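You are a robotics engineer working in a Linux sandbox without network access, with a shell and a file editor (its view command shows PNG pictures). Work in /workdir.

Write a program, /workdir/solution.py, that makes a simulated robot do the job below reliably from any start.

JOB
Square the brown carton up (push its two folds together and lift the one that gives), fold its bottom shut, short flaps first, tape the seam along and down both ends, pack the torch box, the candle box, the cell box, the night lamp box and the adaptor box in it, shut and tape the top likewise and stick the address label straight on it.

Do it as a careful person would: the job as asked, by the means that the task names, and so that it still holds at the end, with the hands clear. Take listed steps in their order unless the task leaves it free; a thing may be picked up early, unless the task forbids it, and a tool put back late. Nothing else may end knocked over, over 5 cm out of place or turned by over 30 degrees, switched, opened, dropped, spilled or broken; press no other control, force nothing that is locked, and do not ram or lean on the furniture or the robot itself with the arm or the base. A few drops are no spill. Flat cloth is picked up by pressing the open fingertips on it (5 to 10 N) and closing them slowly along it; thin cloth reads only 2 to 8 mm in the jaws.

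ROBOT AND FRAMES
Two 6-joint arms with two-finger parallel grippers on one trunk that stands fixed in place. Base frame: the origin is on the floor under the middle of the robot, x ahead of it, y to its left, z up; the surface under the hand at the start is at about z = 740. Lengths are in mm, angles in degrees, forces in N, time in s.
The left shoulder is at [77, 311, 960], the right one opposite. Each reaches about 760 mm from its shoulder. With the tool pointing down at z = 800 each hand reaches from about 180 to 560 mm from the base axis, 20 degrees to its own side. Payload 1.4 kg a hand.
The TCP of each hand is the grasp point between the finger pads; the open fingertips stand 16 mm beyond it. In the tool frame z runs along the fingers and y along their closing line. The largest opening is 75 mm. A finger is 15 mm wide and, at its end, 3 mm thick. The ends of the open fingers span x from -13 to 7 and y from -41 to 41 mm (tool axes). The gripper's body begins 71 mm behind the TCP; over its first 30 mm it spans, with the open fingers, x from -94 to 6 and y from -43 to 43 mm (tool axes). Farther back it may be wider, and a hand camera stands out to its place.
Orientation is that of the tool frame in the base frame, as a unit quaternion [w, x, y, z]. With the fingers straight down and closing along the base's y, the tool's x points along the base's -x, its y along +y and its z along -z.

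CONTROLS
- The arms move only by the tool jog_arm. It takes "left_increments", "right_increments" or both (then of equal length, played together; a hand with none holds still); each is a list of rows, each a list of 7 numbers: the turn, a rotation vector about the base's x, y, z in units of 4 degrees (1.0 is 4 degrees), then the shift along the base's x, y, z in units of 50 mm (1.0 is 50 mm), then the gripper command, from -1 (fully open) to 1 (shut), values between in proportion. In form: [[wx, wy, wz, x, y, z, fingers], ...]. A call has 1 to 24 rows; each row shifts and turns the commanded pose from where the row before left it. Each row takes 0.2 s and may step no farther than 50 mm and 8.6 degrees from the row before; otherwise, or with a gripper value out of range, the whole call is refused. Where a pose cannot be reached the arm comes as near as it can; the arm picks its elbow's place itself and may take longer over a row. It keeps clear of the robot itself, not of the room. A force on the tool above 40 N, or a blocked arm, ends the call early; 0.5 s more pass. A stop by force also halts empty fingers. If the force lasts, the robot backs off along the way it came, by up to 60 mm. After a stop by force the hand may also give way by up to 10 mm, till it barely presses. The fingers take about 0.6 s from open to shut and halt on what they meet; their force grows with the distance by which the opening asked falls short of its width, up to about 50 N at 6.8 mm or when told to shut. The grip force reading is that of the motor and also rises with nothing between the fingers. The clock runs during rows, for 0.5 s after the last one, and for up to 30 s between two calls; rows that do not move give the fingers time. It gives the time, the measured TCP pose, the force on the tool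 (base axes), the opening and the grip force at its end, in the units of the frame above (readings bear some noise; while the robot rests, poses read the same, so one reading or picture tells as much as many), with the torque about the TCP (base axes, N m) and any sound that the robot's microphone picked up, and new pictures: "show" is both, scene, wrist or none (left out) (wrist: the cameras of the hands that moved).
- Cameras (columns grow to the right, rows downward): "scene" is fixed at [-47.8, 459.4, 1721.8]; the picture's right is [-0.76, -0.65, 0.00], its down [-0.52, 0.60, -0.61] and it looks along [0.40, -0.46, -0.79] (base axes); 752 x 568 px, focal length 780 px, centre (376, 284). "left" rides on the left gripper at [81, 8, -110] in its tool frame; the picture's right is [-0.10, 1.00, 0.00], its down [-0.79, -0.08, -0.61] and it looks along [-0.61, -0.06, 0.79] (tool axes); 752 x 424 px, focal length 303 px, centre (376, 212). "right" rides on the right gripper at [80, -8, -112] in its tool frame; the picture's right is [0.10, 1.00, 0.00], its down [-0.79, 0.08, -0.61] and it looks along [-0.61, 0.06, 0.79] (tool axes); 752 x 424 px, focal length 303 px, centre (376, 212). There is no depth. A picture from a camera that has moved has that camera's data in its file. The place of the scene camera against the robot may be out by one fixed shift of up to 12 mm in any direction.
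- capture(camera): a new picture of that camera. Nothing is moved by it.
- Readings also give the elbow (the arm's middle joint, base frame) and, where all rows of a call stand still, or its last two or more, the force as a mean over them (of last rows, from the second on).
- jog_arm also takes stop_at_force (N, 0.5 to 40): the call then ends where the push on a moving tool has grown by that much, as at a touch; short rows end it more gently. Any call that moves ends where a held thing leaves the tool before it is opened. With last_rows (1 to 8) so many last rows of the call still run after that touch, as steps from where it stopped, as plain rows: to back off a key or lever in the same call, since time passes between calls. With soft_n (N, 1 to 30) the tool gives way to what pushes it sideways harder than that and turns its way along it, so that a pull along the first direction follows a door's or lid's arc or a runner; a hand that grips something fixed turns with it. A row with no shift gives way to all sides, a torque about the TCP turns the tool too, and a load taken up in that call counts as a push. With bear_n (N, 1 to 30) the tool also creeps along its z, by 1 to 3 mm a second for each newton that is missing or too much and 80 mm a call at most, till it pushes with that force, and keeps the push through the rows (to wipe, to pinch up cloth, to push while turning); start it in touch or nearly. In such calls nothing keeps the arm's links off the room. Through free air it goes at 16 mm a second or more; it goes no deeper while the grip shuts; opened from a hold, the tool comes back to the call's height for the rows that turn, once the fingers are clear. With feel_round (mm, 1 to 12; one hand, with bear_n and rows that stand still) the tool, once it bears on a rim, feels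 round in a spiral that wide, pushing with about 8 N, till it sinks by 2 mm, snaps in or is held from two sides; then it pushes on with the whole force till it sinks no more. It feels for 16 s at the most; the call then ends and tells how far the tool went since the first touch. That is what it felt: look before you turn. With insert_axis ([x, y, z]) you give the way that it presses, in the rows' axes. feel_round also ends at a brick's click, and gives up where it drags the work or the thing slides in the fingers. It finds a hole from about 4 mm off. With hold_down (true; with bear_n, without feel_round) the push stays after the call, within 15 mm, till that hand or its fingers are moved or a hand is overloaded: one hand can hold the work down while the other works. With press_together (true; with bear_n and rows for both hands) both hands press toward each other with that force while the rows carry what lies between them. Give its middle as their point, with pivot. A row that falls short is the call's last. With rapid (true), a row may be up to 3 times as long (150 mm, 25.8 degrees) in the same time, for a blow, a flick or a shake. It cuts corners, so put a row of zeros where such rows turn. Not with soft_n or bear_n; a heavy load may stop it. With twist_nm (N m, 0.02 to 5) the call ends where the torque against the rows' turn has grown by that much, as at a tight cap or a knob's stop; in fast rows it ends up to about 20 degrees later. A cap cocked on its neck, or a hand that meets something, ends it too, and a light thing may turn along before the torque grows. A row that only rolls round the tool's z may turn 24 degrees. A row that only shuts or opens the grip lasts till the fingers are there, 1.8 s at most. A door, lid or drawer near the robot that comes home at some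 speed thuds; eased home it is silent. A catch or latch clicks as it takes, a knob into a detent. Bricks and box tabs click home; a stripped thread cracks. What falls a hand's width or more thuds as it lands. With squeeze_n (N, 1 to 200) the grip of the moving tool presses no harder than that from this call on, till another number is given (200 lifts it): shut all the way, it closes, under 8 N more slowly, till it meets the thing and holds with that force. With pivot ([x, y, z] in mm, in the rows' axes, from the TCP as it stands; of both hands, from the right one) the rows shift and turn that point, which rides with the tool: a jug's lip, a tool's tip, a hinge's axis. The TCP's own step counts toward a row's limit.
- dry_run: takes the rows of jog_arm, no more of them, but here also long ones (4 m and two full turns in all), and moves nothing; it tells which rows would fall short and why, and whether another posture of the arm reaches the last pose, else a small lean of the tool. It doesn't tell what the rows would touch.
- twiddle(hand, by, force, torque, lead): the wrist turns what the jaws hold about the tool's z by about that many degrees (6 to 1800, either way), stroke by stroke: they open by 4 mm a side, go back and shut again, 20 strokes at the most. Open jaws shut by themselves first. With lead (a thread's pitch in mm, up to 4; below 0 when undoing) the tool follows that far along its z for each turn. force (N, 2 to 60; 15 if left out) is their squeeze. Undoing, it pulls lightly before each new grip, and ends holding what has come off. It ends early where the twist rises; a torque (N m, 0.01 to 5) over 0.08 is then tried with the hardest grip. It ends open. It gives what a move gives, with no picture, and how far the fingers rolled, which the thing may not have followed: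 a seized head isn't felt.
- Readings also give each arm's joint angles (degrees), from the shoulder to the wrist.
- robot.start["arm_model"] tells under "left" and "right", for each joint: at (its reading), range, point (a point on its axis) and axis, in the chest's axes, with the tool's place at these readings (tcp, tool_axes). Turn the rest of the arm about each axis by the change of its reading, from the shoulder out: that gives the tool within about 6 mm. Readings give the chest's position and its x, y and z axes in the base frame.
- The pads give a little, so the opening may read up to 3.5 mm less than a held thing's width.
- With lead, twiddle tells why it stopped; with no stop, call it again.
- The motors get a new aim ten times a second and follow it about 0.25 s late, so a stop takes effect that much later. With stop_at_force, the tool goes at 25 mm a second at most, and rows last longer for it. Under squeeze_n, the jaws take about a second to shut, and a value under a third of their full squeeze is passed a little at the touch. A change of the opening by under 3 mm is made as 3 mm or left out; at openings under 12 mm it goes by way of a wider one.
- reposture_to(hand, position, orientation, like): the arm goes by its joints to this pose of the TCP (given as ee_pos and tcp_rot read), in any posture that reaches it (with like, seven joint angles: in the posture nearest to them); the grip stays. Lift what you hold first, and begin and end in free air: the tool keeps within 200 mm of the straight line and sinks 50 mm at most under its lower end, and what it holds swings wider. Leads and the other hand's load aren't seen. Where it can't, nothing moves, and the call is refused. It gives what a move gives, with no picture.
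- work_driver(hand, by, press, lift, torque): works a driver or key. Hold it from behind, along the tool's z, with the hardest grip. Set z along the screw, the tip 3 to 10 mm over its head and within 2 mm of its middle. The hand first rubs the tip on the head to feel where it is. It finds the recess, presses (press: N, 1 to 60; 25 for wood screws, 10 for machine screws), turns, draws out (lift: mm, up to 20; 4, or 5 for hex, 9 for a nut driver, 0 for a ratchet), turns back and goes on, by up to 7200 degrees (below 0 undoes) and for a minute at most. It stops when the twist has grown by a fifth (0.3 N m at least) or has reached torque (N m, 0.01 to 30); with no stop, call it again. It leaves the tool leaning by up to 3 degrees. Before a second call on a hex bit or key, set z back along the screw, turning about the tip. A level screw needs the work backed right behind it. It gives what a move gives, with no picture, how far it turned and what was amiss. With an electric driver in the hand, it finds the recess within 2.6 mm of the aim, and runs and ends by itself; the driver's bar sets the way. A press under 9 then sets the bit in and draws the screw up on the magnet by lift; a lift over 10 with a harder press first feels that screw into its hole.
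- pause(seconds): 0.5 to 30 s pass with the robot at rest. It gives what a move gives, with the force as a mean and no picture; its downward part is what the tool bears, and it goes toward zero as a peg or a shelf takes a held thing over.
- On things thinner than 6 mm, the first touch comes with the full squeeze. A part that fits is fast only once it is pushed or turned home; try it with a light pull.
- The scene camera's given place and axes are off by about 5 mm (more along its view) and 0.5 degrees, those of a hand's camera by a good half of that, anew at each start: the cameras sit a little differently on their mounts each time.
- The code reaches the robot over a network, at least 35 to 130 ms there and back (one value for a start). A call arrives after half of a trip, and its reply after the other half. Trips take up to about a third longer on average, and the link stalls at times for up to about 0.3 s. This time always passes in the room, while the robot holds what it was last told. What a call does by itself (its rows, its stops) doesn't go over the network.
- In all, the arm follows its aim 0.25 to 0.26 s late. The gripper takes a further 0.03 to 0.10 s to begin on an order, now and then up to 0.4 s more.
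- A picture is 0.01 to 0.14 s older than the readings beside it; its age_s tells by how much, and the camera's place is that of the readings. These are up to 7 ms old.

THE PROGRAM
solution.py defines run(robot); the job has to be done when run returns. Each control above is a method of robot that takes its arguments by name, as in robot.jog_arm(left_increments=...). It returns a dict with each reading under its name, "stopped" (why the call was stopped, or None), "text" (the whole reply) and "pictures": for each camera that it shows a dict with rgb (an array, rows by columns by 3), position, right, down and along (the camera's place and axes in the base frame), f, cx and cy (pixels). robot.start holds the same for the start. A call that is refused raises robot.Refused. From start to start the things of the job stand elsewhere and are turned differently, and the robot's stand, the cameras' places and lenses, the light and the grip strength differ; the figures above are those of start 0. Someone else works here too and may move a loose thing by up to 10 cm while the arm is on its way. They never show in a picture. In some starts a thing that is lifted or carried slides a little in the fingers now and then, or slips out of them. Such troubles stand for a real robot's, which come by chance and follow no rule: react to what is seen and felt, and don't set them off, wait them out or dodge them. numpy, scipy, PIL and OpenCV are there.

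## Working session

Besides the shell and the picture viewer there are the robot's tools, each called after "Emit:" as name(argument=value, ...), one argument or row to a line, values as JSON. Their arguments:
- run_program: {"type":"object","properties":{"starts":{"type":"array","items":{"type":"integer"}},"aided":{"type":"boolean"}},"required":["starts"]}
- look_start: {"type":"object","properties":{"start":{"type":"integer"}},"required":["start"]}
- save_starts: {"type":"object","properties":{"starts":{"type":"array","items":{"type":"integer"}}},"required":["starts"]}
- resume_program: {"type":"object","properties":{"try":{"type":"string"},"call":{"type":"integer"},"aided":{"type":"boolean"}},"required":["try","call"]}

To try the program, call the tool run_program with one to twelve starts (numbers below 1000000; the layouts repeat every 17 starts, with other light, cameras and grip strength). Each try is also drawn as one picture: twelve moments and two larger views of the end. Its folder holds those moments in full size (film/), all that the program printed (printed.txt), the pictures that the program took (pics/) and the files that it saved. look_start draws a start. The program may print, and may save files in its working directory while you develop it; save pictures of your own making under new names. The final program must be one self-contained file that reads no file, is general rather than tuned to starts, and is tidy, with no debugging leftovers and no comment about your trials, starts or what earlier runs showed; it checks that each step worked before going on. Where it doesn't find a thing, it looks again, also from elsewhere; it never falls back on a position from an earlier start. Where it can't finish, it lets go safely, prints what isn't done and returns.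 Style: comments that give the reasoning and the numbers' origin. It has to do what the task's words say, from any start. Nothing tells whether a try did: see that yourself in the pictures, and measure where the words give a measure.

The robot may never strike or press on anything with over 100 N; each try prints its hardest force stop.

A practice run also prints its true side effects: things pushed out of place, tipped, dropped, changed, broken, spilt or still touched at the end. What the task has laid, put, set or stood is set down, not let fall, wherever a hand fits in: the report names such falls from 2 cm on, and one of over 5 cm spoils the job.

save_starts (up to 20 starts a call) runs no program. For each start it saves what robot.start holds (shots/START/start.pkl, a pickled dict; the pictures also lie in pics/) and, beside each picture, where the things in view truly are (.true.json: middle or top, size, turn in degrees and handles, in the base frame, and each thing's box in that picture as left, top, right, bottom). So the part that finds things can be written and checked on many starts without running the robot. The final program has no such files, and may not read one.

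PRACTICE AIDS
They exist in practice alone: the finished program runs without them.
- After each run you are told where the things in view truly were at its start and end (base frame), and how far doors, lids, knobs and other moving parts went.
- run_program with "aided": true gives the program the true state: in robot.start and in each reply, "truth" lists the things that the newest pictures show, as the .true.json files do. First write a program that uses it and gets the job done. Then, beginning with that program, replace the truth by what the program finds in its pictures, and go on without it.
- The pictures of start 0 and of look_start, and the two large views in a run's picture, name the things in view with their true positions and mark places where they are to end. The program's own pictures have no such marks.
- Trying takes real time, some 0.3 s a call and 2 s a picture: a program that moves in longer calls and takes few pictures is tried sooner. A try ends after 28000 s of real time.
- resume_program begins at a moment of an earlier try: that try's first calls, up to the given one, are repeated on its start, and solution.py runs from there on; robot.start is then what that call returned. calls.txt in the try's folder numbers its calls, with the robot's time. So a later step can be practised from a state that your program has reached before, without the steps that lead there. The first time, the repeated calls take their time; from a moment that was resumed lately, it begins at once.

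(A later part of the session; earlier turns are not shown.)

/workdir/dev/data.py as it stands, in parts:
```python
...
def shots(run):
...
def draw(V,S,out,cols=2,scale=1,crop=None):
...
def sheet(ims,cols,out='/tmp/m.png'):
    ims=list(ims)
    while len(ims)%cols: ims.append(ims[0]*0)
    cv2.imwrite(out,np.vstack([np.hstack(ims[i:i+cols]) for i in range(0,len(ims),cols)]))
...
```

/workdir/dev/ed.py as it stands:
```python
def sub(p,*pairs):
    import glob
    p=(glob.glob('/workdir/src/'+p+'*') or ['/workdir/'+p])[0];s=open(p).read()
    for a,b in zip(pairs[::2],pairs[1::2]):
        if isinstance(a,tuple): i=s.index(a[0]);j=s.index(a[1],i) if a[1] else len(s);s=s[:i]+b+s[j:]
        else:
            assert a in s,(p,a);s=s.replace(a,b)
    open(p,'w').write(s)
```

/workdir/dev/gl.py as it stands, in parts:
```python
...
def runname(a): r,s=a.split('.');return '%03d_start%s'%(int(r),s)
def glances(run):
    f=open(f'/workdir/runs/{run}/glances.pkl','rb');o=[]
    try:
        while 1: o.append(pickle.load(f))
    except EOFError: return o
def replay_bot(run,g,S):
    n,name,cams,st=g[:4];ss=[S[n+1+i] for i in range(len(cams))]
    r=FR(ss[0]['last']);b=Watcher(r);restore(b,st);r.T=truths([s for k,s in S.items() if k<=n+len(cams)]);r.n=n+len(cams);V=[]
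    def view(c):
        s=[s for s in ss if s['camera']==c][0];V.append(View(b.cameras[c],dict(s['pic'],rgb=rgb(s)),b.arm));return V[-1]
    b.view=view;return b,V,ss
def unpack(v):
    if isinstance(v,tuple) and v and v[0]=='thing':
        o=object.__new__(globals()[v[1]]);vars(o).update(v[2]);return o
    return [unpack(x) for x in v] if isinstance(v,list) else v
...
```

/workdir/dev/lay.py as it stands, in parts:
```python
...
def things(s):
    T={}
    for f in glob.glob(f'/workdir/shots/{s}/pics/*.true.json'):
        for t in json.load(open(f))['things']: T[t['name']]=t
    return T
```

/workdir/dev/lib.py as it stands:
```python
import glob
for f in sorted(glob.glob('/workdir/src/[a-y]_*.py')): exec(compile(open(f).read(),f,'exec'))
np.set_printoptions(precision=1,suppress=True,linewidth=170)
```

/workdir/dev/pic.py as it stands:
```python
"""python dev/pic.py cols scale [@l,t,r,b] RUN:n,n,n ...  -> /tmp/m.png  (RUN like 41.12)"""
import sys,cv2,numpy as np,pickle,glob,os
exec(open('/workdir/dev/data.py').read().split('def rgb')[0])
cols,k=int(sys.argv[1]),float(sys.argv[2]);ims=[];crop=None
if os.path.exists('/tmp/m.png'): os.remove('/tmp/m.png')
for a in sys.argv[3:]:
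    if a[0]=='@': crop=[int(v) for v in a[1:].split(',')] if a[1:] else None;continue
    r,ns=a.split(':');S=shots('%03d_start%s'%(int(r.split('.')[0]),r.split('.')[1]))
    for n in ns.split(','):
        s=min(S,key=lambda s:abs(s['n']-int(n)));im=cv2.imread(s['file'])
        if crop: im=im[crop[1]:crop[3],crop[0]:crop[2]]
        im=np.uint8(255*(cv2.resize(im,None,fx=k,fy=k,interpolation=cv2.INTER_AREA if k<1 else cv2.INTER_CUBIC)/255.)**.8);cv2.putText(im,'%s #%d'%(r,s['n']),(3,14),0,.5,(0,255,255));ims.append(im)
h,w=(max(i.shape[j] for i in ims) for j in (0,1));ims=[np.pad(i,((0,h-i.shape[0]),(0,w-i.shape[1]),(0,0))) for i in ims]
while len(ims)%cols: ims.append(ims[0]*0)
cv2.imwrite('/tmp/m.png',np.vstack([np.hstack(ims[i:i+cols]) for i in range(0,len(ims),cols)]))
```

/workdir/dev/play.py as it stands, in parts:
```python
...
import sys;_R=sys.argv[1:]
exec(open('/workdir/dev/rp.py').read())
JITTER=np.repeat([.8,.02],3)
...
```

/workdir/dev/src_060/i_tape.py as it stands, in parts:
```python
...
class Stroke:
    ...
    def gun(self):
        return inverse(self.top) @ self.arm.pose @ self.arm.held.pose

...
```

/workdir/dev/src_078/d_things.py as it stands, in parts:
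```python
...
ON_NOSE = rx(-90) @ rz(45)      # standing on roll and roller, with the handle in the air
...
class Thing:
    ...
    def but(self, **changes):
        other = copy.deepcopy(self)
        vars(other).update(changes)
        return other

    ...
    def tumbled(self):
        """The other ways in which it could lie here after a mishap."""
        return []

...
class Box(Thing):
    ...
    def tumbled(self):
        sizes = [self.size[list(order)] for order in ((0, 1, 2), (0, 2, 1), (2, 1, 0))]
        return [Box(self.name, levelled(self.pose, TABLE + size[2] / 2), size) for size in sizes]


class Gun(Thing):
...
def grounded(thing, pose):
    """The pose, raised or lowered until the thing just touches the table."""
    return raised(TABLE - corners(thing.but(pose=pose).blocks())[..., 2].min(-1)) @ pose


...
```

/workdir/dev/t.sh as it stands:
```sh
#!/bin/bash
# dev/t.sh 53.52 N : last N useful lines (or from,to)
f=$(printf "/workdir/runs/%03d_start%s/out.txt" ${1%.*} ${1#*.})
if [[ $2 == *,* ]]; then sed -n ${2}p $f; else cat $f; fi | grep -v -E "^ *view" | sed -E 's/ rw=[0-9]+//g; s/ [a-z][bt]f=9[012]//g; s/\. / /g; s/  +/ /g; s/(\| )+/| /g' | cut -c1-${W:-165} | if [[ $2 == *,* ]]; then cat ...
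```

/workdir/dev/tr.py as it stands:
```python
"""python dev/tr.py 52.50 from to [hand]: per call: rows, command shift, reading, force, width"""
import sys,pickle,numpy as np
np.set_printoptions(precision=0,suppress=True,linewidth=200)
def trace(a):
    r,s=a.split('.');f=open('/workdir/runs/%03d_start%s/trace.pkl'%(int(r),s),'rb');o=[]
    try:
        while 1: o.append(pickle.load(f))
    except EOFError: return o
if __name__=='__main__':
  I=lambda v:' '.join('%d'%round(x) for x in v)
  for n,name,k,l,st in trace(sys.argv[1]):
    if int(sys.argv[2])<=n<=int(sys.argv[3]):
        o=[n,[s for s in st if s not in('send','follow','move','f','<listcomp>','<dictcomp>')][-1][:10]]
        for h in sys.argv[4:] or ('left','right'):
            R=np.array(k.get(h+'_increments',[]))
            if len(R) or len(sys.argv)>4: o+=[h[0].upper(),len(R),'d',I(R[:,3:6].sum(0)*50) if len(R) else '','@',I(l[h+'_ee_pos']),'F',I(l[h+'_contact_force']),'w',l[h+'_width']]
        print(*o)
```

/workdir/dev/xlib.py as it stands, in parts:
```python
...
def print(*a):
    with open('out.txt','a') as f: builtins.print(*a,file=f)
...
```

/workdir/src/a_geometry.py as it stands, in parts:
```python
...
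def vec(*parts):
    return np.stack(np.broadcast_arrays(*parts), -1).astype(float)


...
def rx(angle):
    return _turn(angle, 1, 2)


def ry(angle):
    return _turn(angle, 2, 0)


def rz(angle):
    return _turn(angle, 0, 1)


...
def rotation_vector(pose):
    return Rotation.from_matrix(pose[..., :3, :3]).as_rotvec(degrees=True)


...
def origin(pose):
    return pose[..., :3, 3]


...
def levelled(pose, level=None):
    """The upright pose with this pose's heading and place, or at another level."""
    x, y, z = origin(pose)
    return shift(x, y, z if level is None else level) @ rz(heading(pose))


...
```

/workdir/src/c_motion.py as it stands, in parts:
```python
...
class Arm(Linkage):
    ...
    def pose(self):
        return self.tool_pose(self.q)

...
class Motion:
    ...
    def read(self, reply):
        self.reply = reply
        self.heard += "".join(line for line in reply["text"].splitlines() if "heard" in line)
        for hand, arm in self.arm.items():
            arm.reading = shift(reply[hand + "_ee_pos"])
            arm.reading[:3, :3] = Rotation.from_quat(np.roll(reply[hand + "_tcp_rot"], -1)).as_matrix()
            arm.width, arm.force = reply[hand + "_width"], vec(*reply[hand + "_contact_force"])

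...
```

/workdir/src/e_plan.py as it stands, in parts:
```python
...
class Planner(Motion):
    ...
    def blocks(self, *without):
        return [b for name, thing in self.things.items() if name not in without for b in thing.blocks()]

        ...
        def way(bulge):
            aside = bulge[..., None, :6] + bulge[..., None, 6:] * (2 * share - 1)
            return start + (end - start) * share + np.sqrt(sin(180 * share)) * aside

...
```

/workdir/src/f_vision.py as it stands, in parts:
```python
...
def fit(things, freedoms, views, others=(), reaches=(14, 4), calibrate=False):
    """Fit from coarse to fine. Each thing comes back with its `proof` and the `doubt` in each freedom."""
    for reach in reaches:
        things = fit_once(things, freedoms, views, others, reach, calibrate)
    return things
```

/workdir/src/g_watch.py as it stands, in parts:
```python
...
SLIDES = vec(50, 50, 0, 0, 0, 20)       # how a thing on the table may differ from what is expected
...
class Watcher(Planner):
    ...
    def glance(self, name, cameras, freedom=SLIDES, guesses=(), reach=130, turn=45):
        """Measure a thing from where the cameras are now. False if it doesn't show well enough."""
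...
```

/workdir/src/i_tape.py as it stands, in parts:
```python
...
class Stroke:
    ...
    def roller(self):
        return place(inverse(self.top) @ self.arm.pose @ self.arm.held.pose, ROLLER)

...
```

```bash
cd /workdir; W=130 dev/t.sh 80.211 84,128 | grep -v "^ *[0-9]\+ \[" ; echo; W=130 dev/t.sh 80.211 235,345 | grep "plan \|^==\|by \|see.*box\|drag" | head -60; cat dev/sim.py | head -40
```

```text
 >> 167 stopped in row 7 (right hand): the held thing left the tool; the commanded pose is now the measured one
!! TROUBLE stopped in row 7 (right hand): the held thing left the tool; the commanded pose is now the measured one
 #170 
 see #179 carton 0.97 [ 470 -211 761.] -89.4 c 13.5 [0 0 0 0.]
 plan stand the carton [432.5 -25.4 -36.9] risk 0.27
 plan square up [ 14.5 10.7 0 7 -19.6] risk 0.03
 see #184 carton 0.92 [ 470 -209 762.] -89.6 c 13.4 [-1 -1 -1 -0.]
 #199 
 #205 
 see #212 carton 0.98 [ 470 -133 818.] -89.1 c 91.3 [0 0 0 0.]
== 1 standing it up call 212 t=352 cpu=43
 plan stand the carton [432.5 -26.6 -37 ] risk 0.27
 plan carry the carton [ 21.8 -29.3 0.8 17.9 10.8] risk 0.02
 by left 1
 see #217 carton 0.96 [ 471 -134 820.] -88.9 c 91.5 [-1 1 0 1.]
 see #230 carton 0.97 [429 -22 866.] -36.8 c 84.7 [-1 -0 -1 2.]
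 plan stand the carton [433.8 -25.9 -37.3] risk 0.27
== 2 folding its bottom call 230 t=381 cpu=47
 plan fold the flaps [28 14.7 4 14.4 10.4 66.2 -2.4 26.2 13.9 40 19 0.4 49 -2.4] risk 0.96
 why | |
 see #236 carton 0.97 [428 -22 866.] -36.7 c 85.1 [-2 -3 -0 3.]
 5 l [-3 0 2.] -0.6 r [-3 -3 1.] -0.6
 12 l [-1 1 2.] -0.7 r [ 2 -1 -2.] -0.2
 20 l [1 1 2.] -0.5 r [ 5 -0 -2.] 0.8
 30 l [2 1 2.] -0.0 r [ 2 -0 -3.] 1.1
 42 l [3 1 2.] 0.7 r [ 4 0 -4.] 1.9
 #244 
 60 l [ 4 -2 2.] 1.4 r [ 2 0 -4.] 2.4
 #246 

== 4 putting the gun aside call 437 t=704 cpu=75
 plan lay the gun down [ 396.7 -387.1 -100 ] risk 0.01
== 5 turning the carton over call 445 t=721 cpu=77
 plan turn the carton over [-65.5 40.1 12.7 0.1 -43.3 43 72.5 0.3] risk 0.42
 plan stand the carton [437.6 79.3 -24.4] risk 0.91
 plan move the candle box [ 2.2 16.1 0.5 -0.1 347.1 -135.1 -64.9] risk 0.60
 by left 0
 see #473 candle box 0.78 [354 158 755.] 43.2
 plan move the cell box [ -10 49.3 10.2 12 677 -101.6 30.7] risk 1.83
 by right 0
 drag cell box left [ 1 -24.8 -23.4 17.6 -27.6 -0.3] risk 0.82
 see #495 cell box 0.90 [552 96 752.] -31.8
 plan move the cell box [-10 34.2 -2.4 0.9 634.2 66.6 -39.9] risk 1.06
 by left 0
 see #498 cell box 0.90 [551 95 752.] -31.5
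 plan move the night lamp box [ -1.1 10.8 9.8 -0.1 306.6 -21 -90.2] risk 2.06
 by left 0
 drag night lamp box left [-70 -20 5.5 0.2 -50.7 -0.3] risk 0.29
 see #519 night lamp box 0.91 [389 139 760.] -102.0
 plan move the night lamp box [ -1.5 5.8 8.8 -0.2 306.5 -19.8 -90.2] risk 2.03
 by left 0
 drag night lamp box right [-50.1 -54.3 20.6 13.9 58.4 -0.3] risk 0.31
 see #533 night lamp box 0.92 [343 90 760.] -101.8
 plan move the night lamp box [ -6.3 5.6 9.1 0 307.1 -20.3 -90.2] risk 2.03
 by left 0
 see #537 night lamp box 0.89 [344 88 760.] -102.1
 plan carry the carton [30 11.6 0 14 9.6] risk 0.03
 by left 0
 plan stand the carton [439.8 85.4 -27.1] risk 0.52
 plan carry the carton [ 8.8 -20.6 0.8 65.8 0.4] risk 0.04
 by left 1
 plan stand the carton [440.9 84.8 -27.2] risk 0.52
== 6 packing the torch box call 581 t=986 cpu=128
 see #585 torch box 0.93 [600 184 759.] -16.8
 plan pack the torch box [ 32.8 38.4 10.9 2.4 -4.4 -20 5.4 -13.7 5.7] risk 0.50
 see #588 torch box 0.90 [600 181 759.] -17.0
 see #608 torch box 0.90 [583 188 759.] -17.8
 plan pack the torch box [ 32.8 36.2 10.4 1.7 -8.5 -23.2 6.9 -13.8 -6.9] risk 0.54
 see #611 torch box 0.88 [584 184 759.] -18.1
 see #618 torch box 0.91 [471 71 964.] -27.3
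 see #618 torch box 0.91 [471 71 963.] -27.6
 plan pack the torch box [ 9.6 1.4 -14.1 -20.2 7.6 -18.7 1.6] risk 0.32
== 7 packing the candle box call 629 t=1063 cpu=137
 see #632 candle box 0.93 [ 348 -139 755.] -64.9
 plan move the candle box [ 6.1 2.2 0 -0.7 455.1 -98.4 -36.2] risk 0.46
 by right 0
 see #636 candle box 0.93 [ 349 -138 755.] 115.4
 plan pack the candle box [ 33.7 36.6 11 1.3 -5.7 -21.6 20 -11.7 6.4] risk 0.64
"""offline planning check: python dev/sim.py LAYOUT... [--to N] ; perfect robot, vision = expectation. log in /tmp/sim_N.txt"""
import sys,time,pickle,json,glob,traceback,builtins
exec(open('/workdir/dev/lib.py').read());exec(compile(open('/workdir/src/z_run.py').read(),'z_run','exec'));exec(open('/workdir/dev/data.py').read());exec('def explain'+open('/workdir/dev/dbg.py').read().split('def explain')[1].split('\n#--')[0])
from multiprocessing import Pool
def log(*a): builtins.print(*[round(float(x),1) if isinstance(x,(float,np.floating)) else x for x in a],file=OUT,flush=True)
peek=judge=lambda *a,**k:None
class R:
    class Refused(Exception): pass
    def __init__(s,st): s.start=st;s.s={k:v for k,v in st.items() if k.startswith(('left_','right_'))};s.s.update(text='heard: rip',stopped=None);s.t=0;s.n=0;s.T={};s.pics=0
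    def jog_arm(s,**k):
        for h in HANDS:
            for r in k.get(h+'_increments',[]):
                assert norm(np.array(r[3:6]))<=1 and norm(np.array(r[:3]))*4<=8.6
                s.s[h+'_ee_pos']=np.array(s.s[h+'_ee_pos'])+np.array(r[3:6])*50;s.s[h+'_tcp_rot']=np.roll((Rotation.from_rotvec(np.array(r[:3])*4,degrees=True)*Rotation.from_quat(np.roll(s.s[h+'_tcp_rot'],-1))).as_quat(),1);n=len(k[h+'_increments'])
        s.t+=.6+.2*n;s.n+=1;return dict(s.s)
    def reposture_to(s,**k): return dict(s.s)
    def pause(s,seconds): s.t+=seconds;return dict(s.s)
def pin_ledge(b,bed,row): b.move({"left":pin(bed,row,0,4)[0]});return 0
Arm.lead=lambda s,q,p:0*q
FRICTION*=0
class W(Watcher):
    def view(s,n): s.robot.pics+=1
    def glance(s,n,c,*a,**k): s.robot.pics+=len(c);return True
    def check_hold(s,h,c,n): s.robot.pics+=len(c)
    def shows(s,*a): return 0
    def read(s,r):
        super().read(r)
        for a in s.arm.values(): a.block=getattr(a,'block',0)*(a.opening<=0);a.width=max(a.opening,a.block)
    def fingers(s,h,o,*a,**k):
        f=sys._getframe(1);s.arm[h].block=0 if o else {'pick_gun':lambda:19,'pick_box':lambda:f.f_locals['box'].size[1]}.get(f.f_code.co_name,lambda:1)()
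        return super().fingers(h,o,*a,**k)
    def move(s,poses,*a,**k):
        for h,p in poses.items():
            q,m=s.arm[h].joints(np.reshape(p,(-1,4,4)))
            if m.min()<1: log('!! IK',sys._getframe(1).f_code.co_name,sys._getframe(1).f_lineno,h,q[m.argmin()],m.min())
        return super().move(poses,*a,**k)
def world(i):
    st=pickle.load(open(f'/workdir/shots/{i}/start.pkl','rb'));b=W(R(st))
    for h in HANDS: b.cameras[h].mount=View(b.cameras[h],st['pictures'][h],b.arm).mount
    P={n:t.pose for n,t in pickle.load(open(f'/tmp/040_start{i}.pkl','rb'))[0].items()} if not os.path.exists(f'/workdir/dev/lay/{i}.pkl') else pickle.load(open(f'/workdir/dev/lay/{i}.pkl','rb'))
```

```bash
cd /workdir; W=150 dev/t.sh 80.212 350,470; python dev/pic.py 3 0.8 80.212:700,712,730,760,790,803
```

```text
 89.0 r [-3 -2 -3.] -0.5
 89.0 r [-3 0 -3.] -1.0
 #648 
 see #655 carton 0.91 [442 75 790.] -26.3 c 92.0 [87 53 92 52.]
== 12 taping the top call 655 t=958 cpu=109
 see #658 gun 0.95 [ 294 -232 769.] -70.8
 see #661 gun 0.87 [ 293 -233 769.] -70.3
 see #668 carton 0.92 [443 75 789.] -26.5 c 91.7 [86 53 92 50.]
 >> 669 stopped in row 9 (right hand): the held thing left the tool; the commanded pose is now the measured one
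!! TROUBLE stopped in row 9 (right hand): the held thing left the tool; the commanded pose is now the measured one
 #672 
 see #683 carton 0.92 [443 76 790.] -26.3 c 91.3 [87 55 93 52.]
 see #686 gun 0.51 [ 580 -217 768.] -110.4
 see #689 gun 0.80 [ 576 -204 761.] -83.5
 see #692 gun 0.71 [ 450 -436 768.] 32.4
 plan move the gun [ 42 19.4 -0.6 269.8 -468.5 43.7] risk 0.23
 see #695 gun 0.66 [ 457 -440 768.] 34.6
 see #698 gun 0.57 [ 449 -430 768.] 28.3
 see #701 gun 0.53 [ 450 -354 914.] -10.6
 see #704 gun 0.68 [ 570 -218 771.] -101.2
 see #707 gun 0.84 [ 575 -181 763.] -87.7
!! TROUBLE the gun has been moved
 #708 
 see #717 carton 0.93 [443 76 790.] -26.1 c 91.6 [88 61 93 50.]
 see #720 gun 0.59 [ 577 -182 763.] -84.1
 see #723 gun 0.67 [ 579 -199 760.] -82.9
 see #726 gun 0.62 [ 580 -173 761.] -76.5
 see #729 gun 0.71 [ 584 -194 753.] -82.8
!! TROUBLE the gun can't be found
 #730 
 see #737 carton 0.91 [444 76 789.] -26.2 c 91.4 [86 55 93 50.]
 see #740 gun 0.61 [ 575 -175 763.] -86.8
 see #743 gun 0.76 [ 573 -231 763.] -116.5
 see #746 gun 0.62 [ 578 -189 757.] -89.2
 see #749 gun 0.72 [ 574 -221 768.] -90.2
!! TROUBLE the gun can't be found
 #750 
 see #758 carton 0.92 [443 75 790.] -26.1 c 91.5 [88 55 93 50.]
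 see #761 gun 0.59 [ 576 -177 763.] -87.2
 see #764 gun 0.74 [ 577 -198 761.] -87.6
 plan move the gun [ 25 -3.6 -0.6 240 -226.6 -21.5] risk 40.60
 why | finger:-6 | finger:-6 | joint:-7 refusal2:-1 | joint:-6 arm:8 refusal3:-1 refusal2:-0 parking_risk30:37
 drag gun right [-70 -5.2 53.2 80 95.2 0.7] risk 6.56
 why risk70:66 | finger:-3 |
!! TROUBLE no room to move the gun
 #765 
 see #772 carton 0.89 [442 75 790.] -26.3 c 92.0 [86 56 92 53.]
 see #775 gun 0.68 [ 578 -202 761.] -88.2
 see #778 gun 0.75 [ 594 -199 761.] -90.4
 see #781 gun 0.76 [ 584 -200 761.] -91.4
 plan move the gun [ 25 1.8 -0.4 240 -213.2 -16.9] risk 2.47
 why | finger:1 | finger:0 | joint:3 | joint:1 parking_risk30:30
 see #784 gun 0.44 [ 591 -203 761.] -88.5
 see #788 gun 0.76 [ 585 -212 761.] -92.0
 see #791 gun 0.37 [ 596 -202 761.] -94.9
 see #795 gun 0.56 [ 591 -185 761.] -88.0
 see #798 gun 0.73 [ 571 -200 773.] -98.4
!! TROUBLE the gun has been moved
 #799 
 #803 
END 12 taping the top: the gun has been moved
```

View /tmp/m.png

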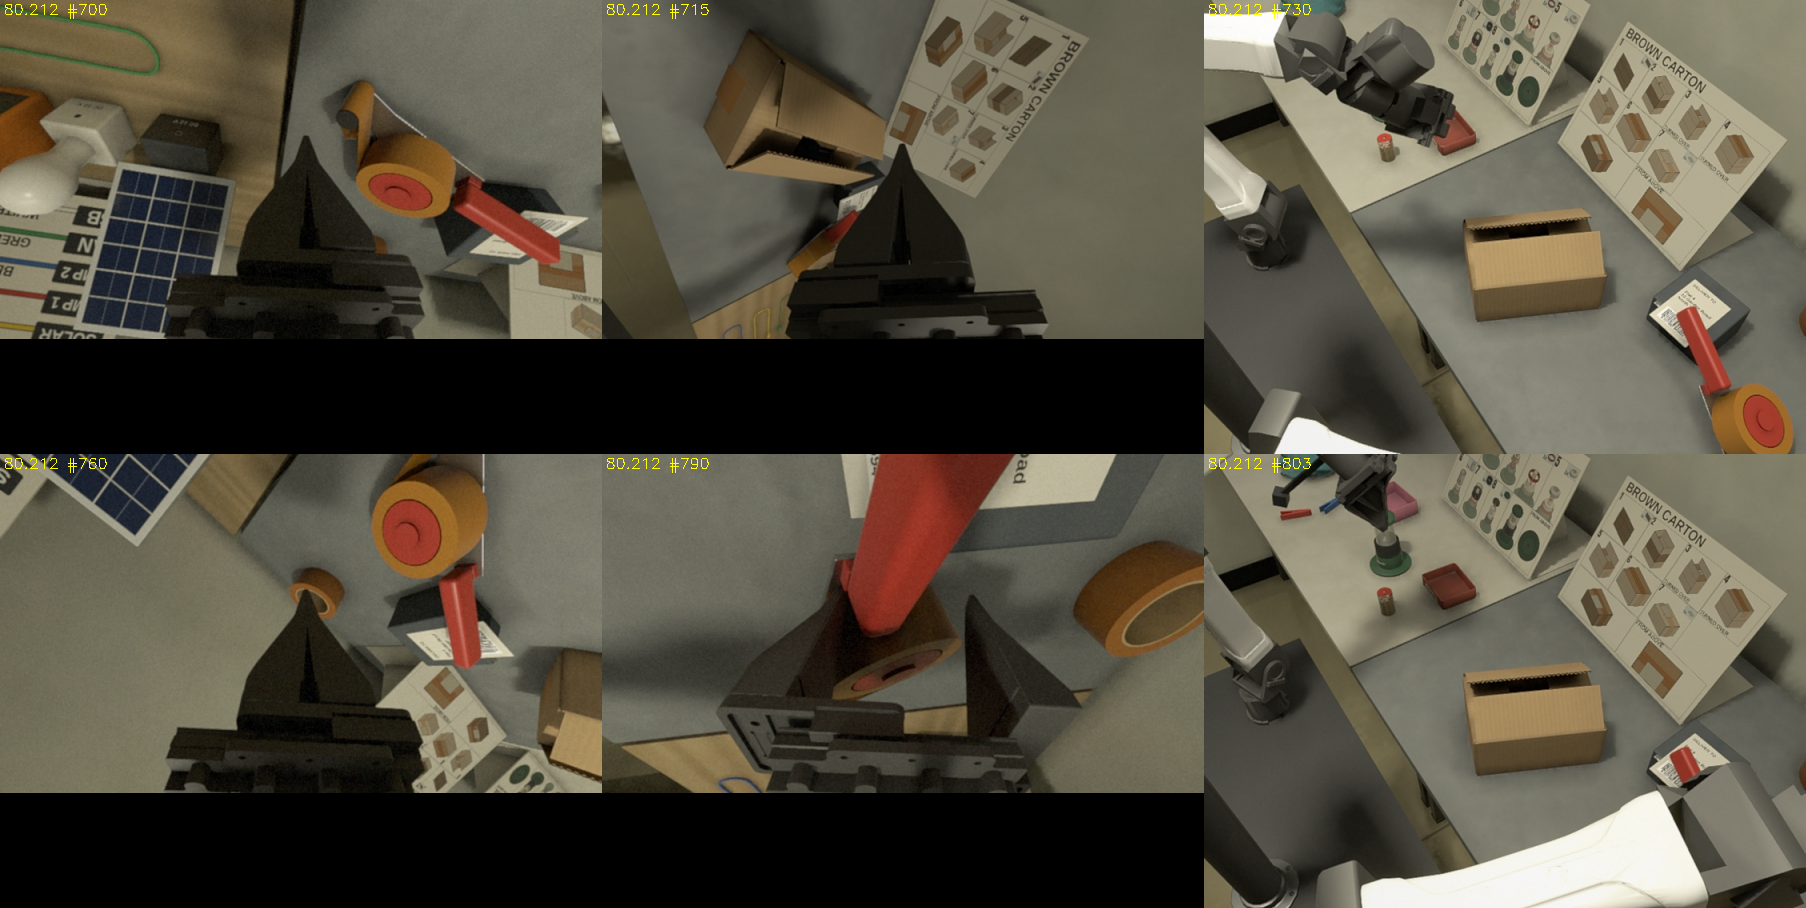

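```bash
cd /workdir; grep -v DEBUG src/d_things.py | sed -n '/^class Thing/,/^class Box/p;/^class Gun/,/^def feeder_at/p;/^def grounded/,/^$/p' | head -150; grep -v DEBUG src/f_vision.py | sed -n '/^def find(/,/^def [a-eg-z]/p' | head -120
```

```text
class Thing:
    """A rigid thing, made of the blocks `parts`. In a picture it is found by its `marks` and
    measured by the outline of its `skin`, both lists of (colour, block), and by its `rims`, which
    are circles (middle, radius). A block of no colour only hides others."""

    hand = None

    def __init__(self, pose, parts, skin=(), marks=(), rims=()):
        self.pose, self.parts, self.skin, self.marks, self.rims = pose, parts, skin, marks, rims

    def blocks(self):
        return [(self.pose @ pose, half) for pose, half in self.parts]

    def looks(self):
        return [(colour, (self.pose @ pose, half)) for colour, (pose, half) in self.skin]

    def but(self, **changes):
        other = copy.deepcopy(self)
        vars(other).update(changes)
        return other

    def away_from(self, other):
        """How far it lies from another copy of itself, at the corner that differs most."""
        return norm(corners(self.blocks()) - corners(other.blocks())).max()

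    def tumbled(self):
        """The other ways in which it could lie here after a mishap."""
        return []

    def varied(self, by):
        """A copy, shifted (three numbers) and turned (three more) about its origin, or in the axes
        of the hand that holds it."""
        axes = shift(origin(self.pose)) if self.hand is None else self.hand
        return self.but(pose=axes @ twist(by) @ inverse(axes) @ self.pose)


class Box(Thing):
class Gun(Thing):
    def __init__(self, pose):
        handle, hub = block((4, 0, 0), HANDLE), block(ROLL + (0, 0, 24), (52, 52, 2))
        roll = [(shift(ROLL) @ rz(angle), vec(47, 27, 28)) for angle in (0, 60, 120)]
        rims = [(middle + (0, 0, 25), radius)
                for middle, radius in ((ROLL, ROLL_RADIUS), (ROLL, HUB_RADIUS), (ROLLER, ROLLER_RADIUS))]
        super().__init__(pose, [handle, block(ROLLER + (-18, 10, 0), (60, 44, 56))] + roll,
                         [("red", handle)], [("red", handle), ("red", hub)], rims)
        if self.lie():      # the rims may not show then, and the steel plate hides what is behind it
            plate = [block((102, 11, -28), (106, 58, 2)), (shift(178, -12, -28) @ rz(-25), vec(55, 24, 1))]
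            self.skin += [("orange", (shift(ROLL) @ rz(angle), vec(53, 14, 24))) for angle in range(0, 180, 30)]
            self.skin += [(None, part) for part in plate]
            self.marks = [("red", handle)] + [("orange", part) for part in roll]

    def lie(self):
        """By how much the handle's upper side is turned from the right one: 0, 90, 180 or 270."""
        return 90 * (round(atan2(-self.pose[2, 1], self.pose[2, 2]) / 90) % 4)

    def tumbled(self):
        """It can lie on either side, or stand on any two of handle, roll and roller."""
        turns = np.eye(4), rx(180) @ ry(4), rx(90) @ rz(7), rx(-90) @ rz(-21.5), ON_NOSE
        return [Gun(grounded(self, levelled(self.pose) @ turn)) for turn in turns]


def label_at(pose):
    sheet = block((0, 0, 0), LABEL)
    return Thing(pose, [sheet], [("white", sheet)])


def feeder_at(pose):
def grounded(thing, pose):
    """The pose, raised or lowered until the thing just touches the table."""
    return raised(TABLE - corners(thing.but(pose=pose).blocks())[..., 2].min(-1)) @ pose

def find(thing, views, reach, turn, allowed=lambda poses: 1):
    """The thing, moved over the table to where its colours show on it but not round it."""
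    looks, middle, marks = thing.but(skin=thing.marks or thing.skin).looks(), origin(thing.pose), []
    for colour in dict(looks):
        blocks = [b for c, b in looks if c == colour]
        inside = fill(blocks, min(50, max(b[1].max() for b in blocks) / 3))[:, :3] - middle
        centre, size, angle = cv2.minAreaRect(np.float32(corners(blocks) - middle)[:, :2].copy())
        frame = cv2.boxPoints((centre, np.add(size, 24), angle))
        ring = np.linspace(frame, np.roll(frame, 1, 0), 8, endpoint=False).reshape(-1, 2)
        beside = np.argmax(inside[:, 2] - 3 * norm(ring[:, None] - inside[:, :2]), 1)
        ring = vec(*ring.T, inside[beside, 2])      # as high as the thing is next to it
        inside = np.random.default_rng(0).permutation(inside)[:80]
        weights = np.r_[np.ones(len(inside)) / len(inside), -0.8 * np.ones(len(ring)) / len(ring)]
        maps = [view.map_of(colour) for view in views]
        marks.append((np.vstack([inside, ring]), weights, maps))

    def moves(rows):
        return shift(middle) @ shift(rows[..., 0], rows[..., 1], 0) @ rz(rows[..., 2])

    def merit(rows):
        total = 0
        for points, weights, maps in marks:
            points = place_all(moves(rows), points)
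            sums = sum(sample(m, view.project(points) / 2) for m, view in zip(maps, views))
            total = total + sums[..., 0] / (sums[..., 1] + 1) @ weights    # a mean over who sees it
        return total * allowed(moves(rows) @ shift(-middle) @ thing.pose)

    most = np.r_[np.broadcast_to(reach, 2), turn]
    row, _ = search(merit, -most, most, int(300 + most[0] * most[1] / 50), 6)
    close = np.minimum(most, (40, 40, 90))
    row, _ = search(merit, row - close, row + close, 300, 9)
    return thing.but(pose=moves(row) @ shift(-middle) @ thing.pose)


def find_flaps(carton, views):
    """The carton with its upper flaps turned to cover most brown and least else. Its outline
    would fit just as well with a flap taken for shut that truly stands up."""
    gains = [np.minimum(view.map_of("brown"), (0.4, 1)) @ (2.5, -0.5) for view in views]

    def merit(guess):
        total = -2 * np.abs(guess.flaps - carton.flaps).sum()     # a few pixels prove nothing
        for view, gain in zip(views, gains):
            covered = np.zeros(gain.shape, np.uint8)
            for panel in np.int32(np.round(view.project(corners(guess.blocks())) / 2)).reshape(-1, 8, 2):
                cv2.fillConvexPoly(covered, cv2.convexHull(panel), 1)
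            total += gain[covered > 0].sum()
        return total

    best = carton
    for side in (LEFT, RIGHT, FAR, NEAR):
        best = max([best] + [best.folded([side], angle) for angle in range(-40, 91, 10)], key=merit)
    return best


class Outline:
    """Points on the outline of a thing in one view, and the edges that cross near each."""

    def __init__(self, thing, view, others, reach):
        self.view, eye, looks = view, origin(view.pose), thing.looks()
        rows = []       # (frame's number, point, tangent, outward) in that frame
        for number, (colour, (pose, half)) in enumerate(looks):
            seen_from = place(inverse(pose), eye)
            for along, a, b, i, j in [(k, (k + 1) % 3, (k + 2) % 3, i, j)
                                      for k in range(3) for i in (-1, 1) for j in (-1, 1)]:
                # An edge is on the outline where just one of its two faces is turned to the camera.
                if colour and half[along] > 5 and (i * seen_from[a] > half[a]) != (j * seen_from[b] > half[b]):
                    tangent, outward = np.eye(3)[along], i * np.eye(3)[a] + j * np.eye(3)[b]
                    for t in np.linspace(3 - half[along], half[along] - 3, int(2 + half[along] ** 0.6)):
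                        rows.append(np.r_[number, outward * half + t * tangent, tangent, outward])
        for middle, radius in thing.rims:
            if place(inverse(thing.pose), eye)[2] > middle[2] + 20:
                for turned in rz(np.linspace(0, 360, int(6 + radius / 2), endpoint=False)):
                    rows.append(np.r_[-1, middle + radius * turned[:3, 0], turned[:3, 1], turned[:3, 0]])
        rows = np.reshape(rows, (-1, 10))
        self.numbers, self.local = rows[:, 0].astype(int), rows[:, 1:4]
        frames, points = self.frames(thing)[self.numbers], self.points(self.frames(thing))
        across = unit(np.cross(points - eye, rotate(frames, rows[:, 4:7])))
        across *= np.sign((across * rotate(frames, rows[:, 7:])).sum(-1))[:, None]

        def behind(step, blocks):
            return depth_along(eye, unit(points + step * across - eye), blocks) - norm(points - eye)

        # An edge in front of the thing itself counts if it stands well off it, and off the outline.
        close, wide = (behind(step, [b for _, b in looks]) for step in (0.7, 7))
        outer = np.isinf(close) & (self.numbers >= 0)
        inner = (close > 12) & (wide > 12) & np.isfinite(wide) | (self.numbers < 0)
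        pixels = view.project(points)
        tangents = unit(view.project(points + rotate(frames, rows[:, 4:7])) - pixels)
        normals = tangents[:, ::-1] * (1, -1)
        normals *= np.sign(((view.project(points + across) - pixels) * normals).sum(-1))[:, None]
        keep = (outer & np.isinf(wide) | inner & ~outer) & (behind(1, others) > -3)
        keep &= sample(view.free, pixels[:, None] + normals[:, None] * [[-4], [4]]).min(-1) > 0.99
        self.numbers, self.local, self.pixels, self.normals = (
            a[keep] for a in (self.numbers, self.local, pixels, normals))
        if keep.any():
            self.scan(tangents[keep], outer[keep], np.array([c for c, _ in looks])[self.numbers],
                      int(3 + reach * view.focal / norm(points - eye).mean()), min(0.4, 2 / reach))

    def scan(self, tangents, outer, colours, reach, stray):
        """Across each point: where the picture changes most (`at`, in pixels) and how clearly.

        An edge where the thing's colour does not end counts by `stray` only."""
        steps = np.arange(-reach - 3, reach + 4)
        line = self.pixels[:, None] + self.normals[:, None] * steps[:, None]
        rgb = sum(sample(self.view.rgb, line + t * tangents[:, None]) for t in (-2, 0, 2)) / 3
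        shades = shades_of(rgb)
        change = norm(rgb[:, 2:] - rgb[:, :-2])
        before, here, after = change[:, 1:-3], change[:, 2:-2], change[:, 3:-1]
        self.at = steps[3:-3] + 0.5 * (after - before) / np.maximum(2 * here - before - after, 1e-6)
        # Brightness counts for less than colour, since shadows change it too.
        contrast = norm((shades[:, 4:-2] - shades[:, 2:-4]) * (1, 1, 0.4))
        free = sample(self.view.free, line) > 0.99
        self.clear = (here >= before) * (here > after) * free[:, :-6] * free[:, 6:] / (1 + 0.01 / (contrast**2 + 1e-9))
        for colour in set(colours[outer]):
            has = self.view.colour(colour, rgb)
            right = outer & (colours == colour)
            self.clear[right] *= (stray + 1.2 * has[:, :-6] * (1 - has[:, 6:]))[right]
            if colour == "black":   # its yellow print shows better than its edges, but lies within them
                beyond = np.maximum.accumulate(self.view.colour("yellow", rgb)[:, ::-1], 1)[:, ::-1]
                self.clear[right] *= 1 - beyond[right, 6:]
```

```bash
cd /workdir; cat dev/gl.py; cat dev/rp.py; grep -n "def release" -A22 src/e_plan.py | grep -v DEBUG; grep -n "^def fit" -A45 src/f_vision.py | grep -v DEBUG
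```

```text
"""replay glances: python dev/gl.py 47.5:307,310 ... (draws /tmp/m.png) | 47.5 [name-part] (all, no drawing; prints only bad ones)"""
import sys
exec(open('/workdir/dev/lib.py').read());exec(open('/workdir/dev/dbg.py').read().split('\n#--')[0]);exec(open('/workdir/dev/data.py').read())
LINES=[];log=lambda *a:LINES.append(' '.join(str(round(float(x),1) if isinstance(x,(float,np.floating)) else x) for x in a))
def runname(a): r,s=a.split('.');return '%03d_start%s'%(int(r),s)
def glances(run):
    f=open(f'/workdir/runs/{run}/glances.pkl','rb');o=[]
    try:
        while 1: o.append(pickle.load(f))
    except EOFError: return o
def replay_bot(run,g,S):
    n,name,cams,st=g[:4];ss=[S[n+1+i] for i in range(len(cams))]
    r=FR(ss[0]['last']);b=Watcher(r);restore(b,st);r.T=truths([s for k,s in S.items() if k<=n+len(cams)]);r.n=n+len(cams);V=[]
    def view(c):
        s=[s for s in ss if s['camera']==c][0];V.append(View(b.cameras[c],dict(s['pic'],rgb=rgb(s)),b.arm));return V[-1]
    b.view=view;return b,V,ss
def unpack(v):
    if isinstance(v,tuple) and v and v[0]=='thing':
        o=object.__new__(globals()[v[1]]);vars(o).update(v[2]);return o
    return [unpack(x) for x in v] if isinstance(v,list) else v
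if __name__=='__main__':
  ims=[];parts=[a for a in sys.argv[1:] if not a[0].isdigit()]
  for a in [a for a in sys.argv[1:] if a[0].isdigit()]:
    run=runname(a.split(':')[0]);S={s['n']:s for s in shots(run)};want=[int(k) for k in a.split(':')[1].split(',')] if ':' in a else None;P=[]
    for g in glances(run):
        n,name,cams=g[:3]
        if want and n+len(cams) not in want or parts and not any(p in name for p in parts): continue
        b,V,ss=replay_bot(run,g,S);args=unpack(g[4]) if len(g)>4 else [carton_freedom(6,15)]*(name=='carton')
        got=[];_j=judge;judge=lambda b,n,t:(got.append(t),_j(b,n,t));ok=b.glance(name,cams,*args);judge=_j;P.append(got[-1].proof)
        if want or not ok or P[-1]<.78: print(a.split(':')[0],ok,' '.join(LINES[-1].split())[:170])
        if want:
            fit([got[-1]],[args[0] if args else SLIDES],V,b.blocks(name,'table'),(4,));k=1 if name in('carton',) else 2 if name=='gun' else 2.2
            draw(V,ss,'/tmp/g.png',len(V),k,(400,330));im=cv2.imread('/tmp/g.png');ims+=[i for i in np.split(im,im.shape[1]//400,1) if i.any()]
    if not want: print(a,len(P),np.round(np.percentile(P,(0,10,50)),2).tolist() if P else '')
  if ims: sheet(ims,4)
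"""helpers: bot_at('52.41',step) -> bot with that step's state; goto(bot,run,n) sets readings of call n"""
import sys;_A=sys.argv;sys.argv=['x'];__name__='x';exec(open('/workdir/dev/gl.py').read());exec(open('/workdir/dev/tr.py').read());sys.argv=_A
np.set_printoptions(precision=1,suppress=True,linewidth=200)
def bot_at(run,n):
    """state at the last glance before call n, readings of call n"""
    g=[g for g in glances(runname(run)) if g[0]<=n][-1];l=[t for t in trace(run) if t[0]<=n][-1][3]
    b=Watcher(FR(l));restore(b,g[3]);b.read(dict(l,text=''));return b
185:    def release(self, hand, opening=FULL_OPENING):
186-        arm = self.arm[hand]
187-        self.things[arm.holds] = arm.held.but(pose=grounded(arm.held, levelled(arm.pose @ arm.held.pose)))
188-        arm.holds, arm.held, arm.weight = None, None, NO_PUSH
189-        self.fingers(hand, opening)
190-
191-    def press(self, hand, touch, force, speed=60.0):
192-        """Bear down with the fingertips; `touch` is what `touching` gives."""
193-        self.move({hand: touch[0]}, {hand: (vec(0, 0, -force), touch[1])}, speed)
194-
195-    def lift_off(self, poses, speed=80.0):
196-        """Take the fingertips off card. Pressed in while shut, they can nip its face; so they open."""
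197-        for arm in [self.arm[hand] for hand in poses if not self.arm[hand].holds]:
198-            arm.opening = max(arm.opening, 9.0)
199-        self.move(poses, speed=speed)
200-
201-
202-
255:def fit_once(things, freedoms, views, others, reach, calibrate):
256-    """Move the things' outlines onto the edges within `reach` mm of them.
257-
258-    The unknowns, each in units of how far it may be out, are the things' freedoms, a jitter for
259-    each view and, to calibrate, the cameras' errors. The outlines are linear in them."""
260-    cameras = list(dict.fromkeys(v.camera for v in views)) if calibrate else []
261-    ends = np.cumsum([0] + [len(f) for f in freedoms] + [6] * len(views) + [18] * len(cameras))
262-    columns = {id(key): slice(a, b) for key, a, b in zip(things + views + cameras, ends, ends[1:])}
263-    tiny, outlines, expected = 0.01, [], np.zeros(ends[-1])
264-    for camera in cameras:
265-        expected[columns[id(camera)]] = -camera.errors / np.maximum(CAMERA_ERRORS[camera.name], 1e-9)
266-    for thing, freedom in zip(things, freedoms):
267-        frames = Outline.frames(thing)
268-        nudged = [Outline.frames(thing.varied(by)) if by.any() else frames for by in tiny * np.diag(freedom)]
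269-        hiding = list(others) + [b for t in things if t is not thing for b in t.blocks()]
270-        for view in views:
271-            line = Outline(thing, view, hiding, reach)
272-            if len(line.pixels) < 5:
273-                continue
274-            line.thing, line.slopes = thing, np.zeros((ends[-1], len(line.pixels)))
275-            line.slopes[columns[id(thing)]] = [line.offsets(f, view.pose) / tiny for f in nudged]
276-            line.slopes[columns[id(view)]] = [line.offsets(frames, view.pose @ twist(by)) / tiny
277-                                              for by in tiny * np.diag(JITTER)]
278-            if calibrate:
279-                line.slopes[columns[id(view.camera)]] = [
280-                    line.offsets(frames, view.pose_with(view.camera.errors + by)) / tiny
281-                    for by in tiny * np.diag(CAMERA_ERRORS[view.camera.name])]
282-            outlines.append(line)
283-    unknowns = np.zeros(ends[-1])
284-    for share in np.linspace(1, 0, 14):
285-        normal, right = np.eye(ends[-1]), expected.copy()
286-        for line in outlines:
287-            widest = line.at.shape[1] / 4
288-            blur = max(1.0, widest / 5) ** (1 - share) * widest ** share
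289-            edge, sure = line.match(unknowns @ line.slopes, blur)
290-            normal += (line.slopes * sure) @ line.slopes.T / (1 + blur) ** 2
291-            right += (line.slopes * sure) @ edge / (1 + blur) ** 2
292-        unknowns = np.linalg.solve(normal, right)
293-    for camera in cameras:
294-        camera.errors = camera.errors + unknowns[columns[id(camera)]] * CAMERA_ERRORS[camera.name]
295-    for view in views if calibrate else ():
296-        view.aim()
299-    doubts, fitted = np.sqrt(np.diag(inverse(normal))), []
300-    for thing, freedom in zip(things, freedoms):
--
308:def fit(things, freedoms, views, others=(), reaches=(14, 4), calibrate=False):
309-    """Fit from coarse to fine. Each thing comes back with its `proof` and the `doubt` in each freedom."""
310-    for reach in reaches:
311-        things = fit_once(things, freedoms, views, others, reach, calibrate)
312-    return things
313-
314-
```

```bash
cd /workdir; export OMP_NUM_THREADS=1 OPENBLAS_NUM_THREADS=1; cp -r src dev/src_080; python - <<'E'
exec(open('/workdir/dev/ed.py').read())
sub('d_', """    hand = None

    def __init__(self, pose, parts, skin""", """    hand = None     # the pose of the hand that holds it
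    play = 0.0      # the freedom that it has in a fit, beyond what is usual for it

    def __init__(self, pose, parts, skin""",
'''        """It can lie on either side, or stand on any two of handle, roll and roller."""
        turns = np.eye(4), rx(180) @ ry(4), rx(90) @ rz(7), rx(-90) @ rz(-21.5), ON_NOSE
        return [Gun(grounded(self, levelled(self.pose) @ turn)) for turn in turns]
''','''        """It can lie on either side, or stand on any two of handle, roll and roller. With its
        handle propped up on something, it may lean any way."""
        turns = np.eye(4), rx(180) @ ry(4), rx(90) @ rz(7), rx(-90) @ rz(-21.5), ON_NOSE, ry(16), ry(16) @ rx(180)
        guns = [Gun(grounded(self, levelled(self.pose) @ turn)) for turn in turns]
        return guns[:5] + [gun.but(play=vec(0, 0, 15, 10, 10, 0)) for gun in guns[5:]]
''')
sub('f_', """    cameras = list(dict.fromkeys(v.camera for v in views)) if calibrate else []
""", """    cameras = list(dict.fromkeys(v.camera for v in views)) if calibrate else []
    freedoms = [freedom + thing.play for thing, freedom in zip(things, freedoms)]
""")
E
cat > /tmp/a.py <<'E'
exec(open('/workdir/dev/rp.py').read())
run=runname('80.212');S={s['n']:s for s in shots(run)};ims=[]
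for g in glances(run):
    n,name,cams=g[:3]
    if name!='gun' or n<680 or n>782: continue
    b,V,ss=replay_bot(run,g,S);args=list(unpack(g[4]))
    if len(args)>1: args[1]=b.things['gun'].tumbled()
    got=[];judge=lambda b,n,t:got.append(t);t0=time.time() if 'time' in globals() else 0
    ok=b.glance(name,cams,*args);t=got[-1];print(n+len(cams),ok,'%.2f'%t.proof,origin(t.pose),rotation_vector(t.pose),t.pose[2,:3]*57,t.doubt,np.max(t.play))
    if n<705:
        fit([t],[args[0] if args else SLIDES],V,b.blocks(name,'table'),(4,));draw(V,ss,'/tmp/g.png',len(V),1.3,(400,330));im=cv2.imread('/tmp/g.png');ims+=[i for i in np.split(im,im.shape[1]//400,1) if i.any()]
sheet(ims[:12],4)
E
time python /tmp/a.py
```

```text
686 True 0.84 [ 554.1 -226.5  826.1] [  12.7   20.5 -102.8] [-19.1  -7.   53.2] [1.6 1.5 1.8 0.7 1.3 0.4] 15.0
689 True 0.94 [ 555.6 -223.2  823.9] [   2.9   27.3 -100. ] [-16.5 -16.4  52. ] [2.2 1.8 2.7 1.4 1.3 0.8] 15.0
692 True 0.94 [ 552.5 -223.4  824.9] [  3.6  27.7 -99.8] [-17.2 -16.3  51.9] [1.4 1.3 1.5 0.4 0.7 0.3] 15.0
695 False 0.66 [ 452.9 -431.4  767.6] [24.   6.6 30.4] [ 0.1 23.8 51.8] [1.4 1.6 0.  0.  0.  0.4] 0.0
698 False 0.61 [ 541.9 -269.4  815.9] [-149.3  -79.1   40.3] [-19.8 -17.4 -50.5] [3.2 3.5 4.4 1.  1.1 0.6] 15.0
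701 False 0.77 [ 545.7 -250.8  817.9] [-145.8  -86.8   23.1] [ -8.6 -15.2 -54.3] [3.3 3.3 3.3 1.4 2.2 0.4] 15.0
704 True 0.95 [ 554.8 -224.2  825.1] [  3.5  27.2 -99.8] [-16.9 -16.   52.1] [2.3 2.4 2.8 0.7 0.9 0.4] 15.0
707 True 0.77 [ 573.5 -223.8  804.4] [ 121.  -122.9  -27.3] [ -8.5  16.2 -54. ] [2.1 1.7 2.4 0.7 2.1 0.6] 15.0
720 True 0.94 [ 554.  -225.5  826.5] [   3.4   26.9 -100.1] [-16.6 -15.8  52.2] [1.6 1.6 1.9 0.7 1.1 0.4] 15.0
723 True 0.95 [ 555.5 -222.8  826.5] [  3.6  27.6 -99.6] [-17.1 -16.1  51.9] [2.3 1.9 2.2 0.6 0.7 0.5] 15.0
726 True 0.95 [ 554.1 -224.   826.1] [  3.1  26.4 -99.9] [-16.2 -15.7  52.4] [1.7 1.7 2.1 0.8 1.3 0.3] 15.0
729 True 0.94 [ 555.2 -223.5  824.7] [  3.4  27.5 -99.7] [-17.  -16.2  52. ] [2.5 2.1 2.6 0.7 0.8 0.5] 15.0
740 True 0.95 [ 553.8 -225.8  825.7] [   3.2   27.  -100.1] [-16.5 -16.   52.1] [1.5 1.4 1.6 0.5 0.9 0.3] 15.0
743 True 0.93 [ 556.  -224.4  824.5] [   3.4   26.6 -100.1] [-16.4 -15.7  52.3] [2.4 2.1 3.  1.1 1.5 0.5] 15.0
746 True 0.94 [ 553.5 -224.1  826.6] [  3.   27.2 -99.6] [-16.5 -16.2  52.1] [1.5 1.5 1.7 0.5 0.8 0.3] 15.0
749 True 0.93 [ 554.8 -224.2  824.5] [   3.9   26.5 -100.1] [-16.7 -15.3  52.3] [2.8 2.8 3.8 1.1 1.5 0.5] 15.0
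761 True 0.95 [ 554.4 -225.5  826.6] [   3.3   27.1 -100. ] [-16.7 -16.   52.1] [1.5 1.4 1.6 0.6 0.9 0.3] 15.0
764 True 0.95 [ 554.7 -224.7  825.8] [   3.8   26.5 -100. ] [-16.7 -15.4  52.3] [2.4 2.4 3.1 0.9 1.2 0.4] 15.0
775 True 0.93 [ 556.3 -226.2  825.4] [   3.7   26.6 -100. ] [-16.6 -15.5  52.3] [1.5 1.4 1.7 0.5 0.9 0.3] 15.0
778 True 0.89 [ 553.5 -224.7  826.4] [  13.7   19.3 -103. ] [-19.2  -5.8  53.4] [2.5 2.3 3.  1.  1.6 0.6] 15.0
781 True 0.93 [ 553.3 -222.2  828. ] [  3.4  27.3 -99.8] [-16.8 -16.1  52. ] [1.5 1.4 1.8 0.6 1.  0.4] 15.0
784 False 0.44 [ 590.7 -203.   760.9] [-121.8  119.1   -8.5] [ -2.5 -10.6 -56. ] [2.1 1.7 0.  0.  0.  1. ] 0.0
real	0m24.873s
user	0m24.608s
sys	0m0.176s
```

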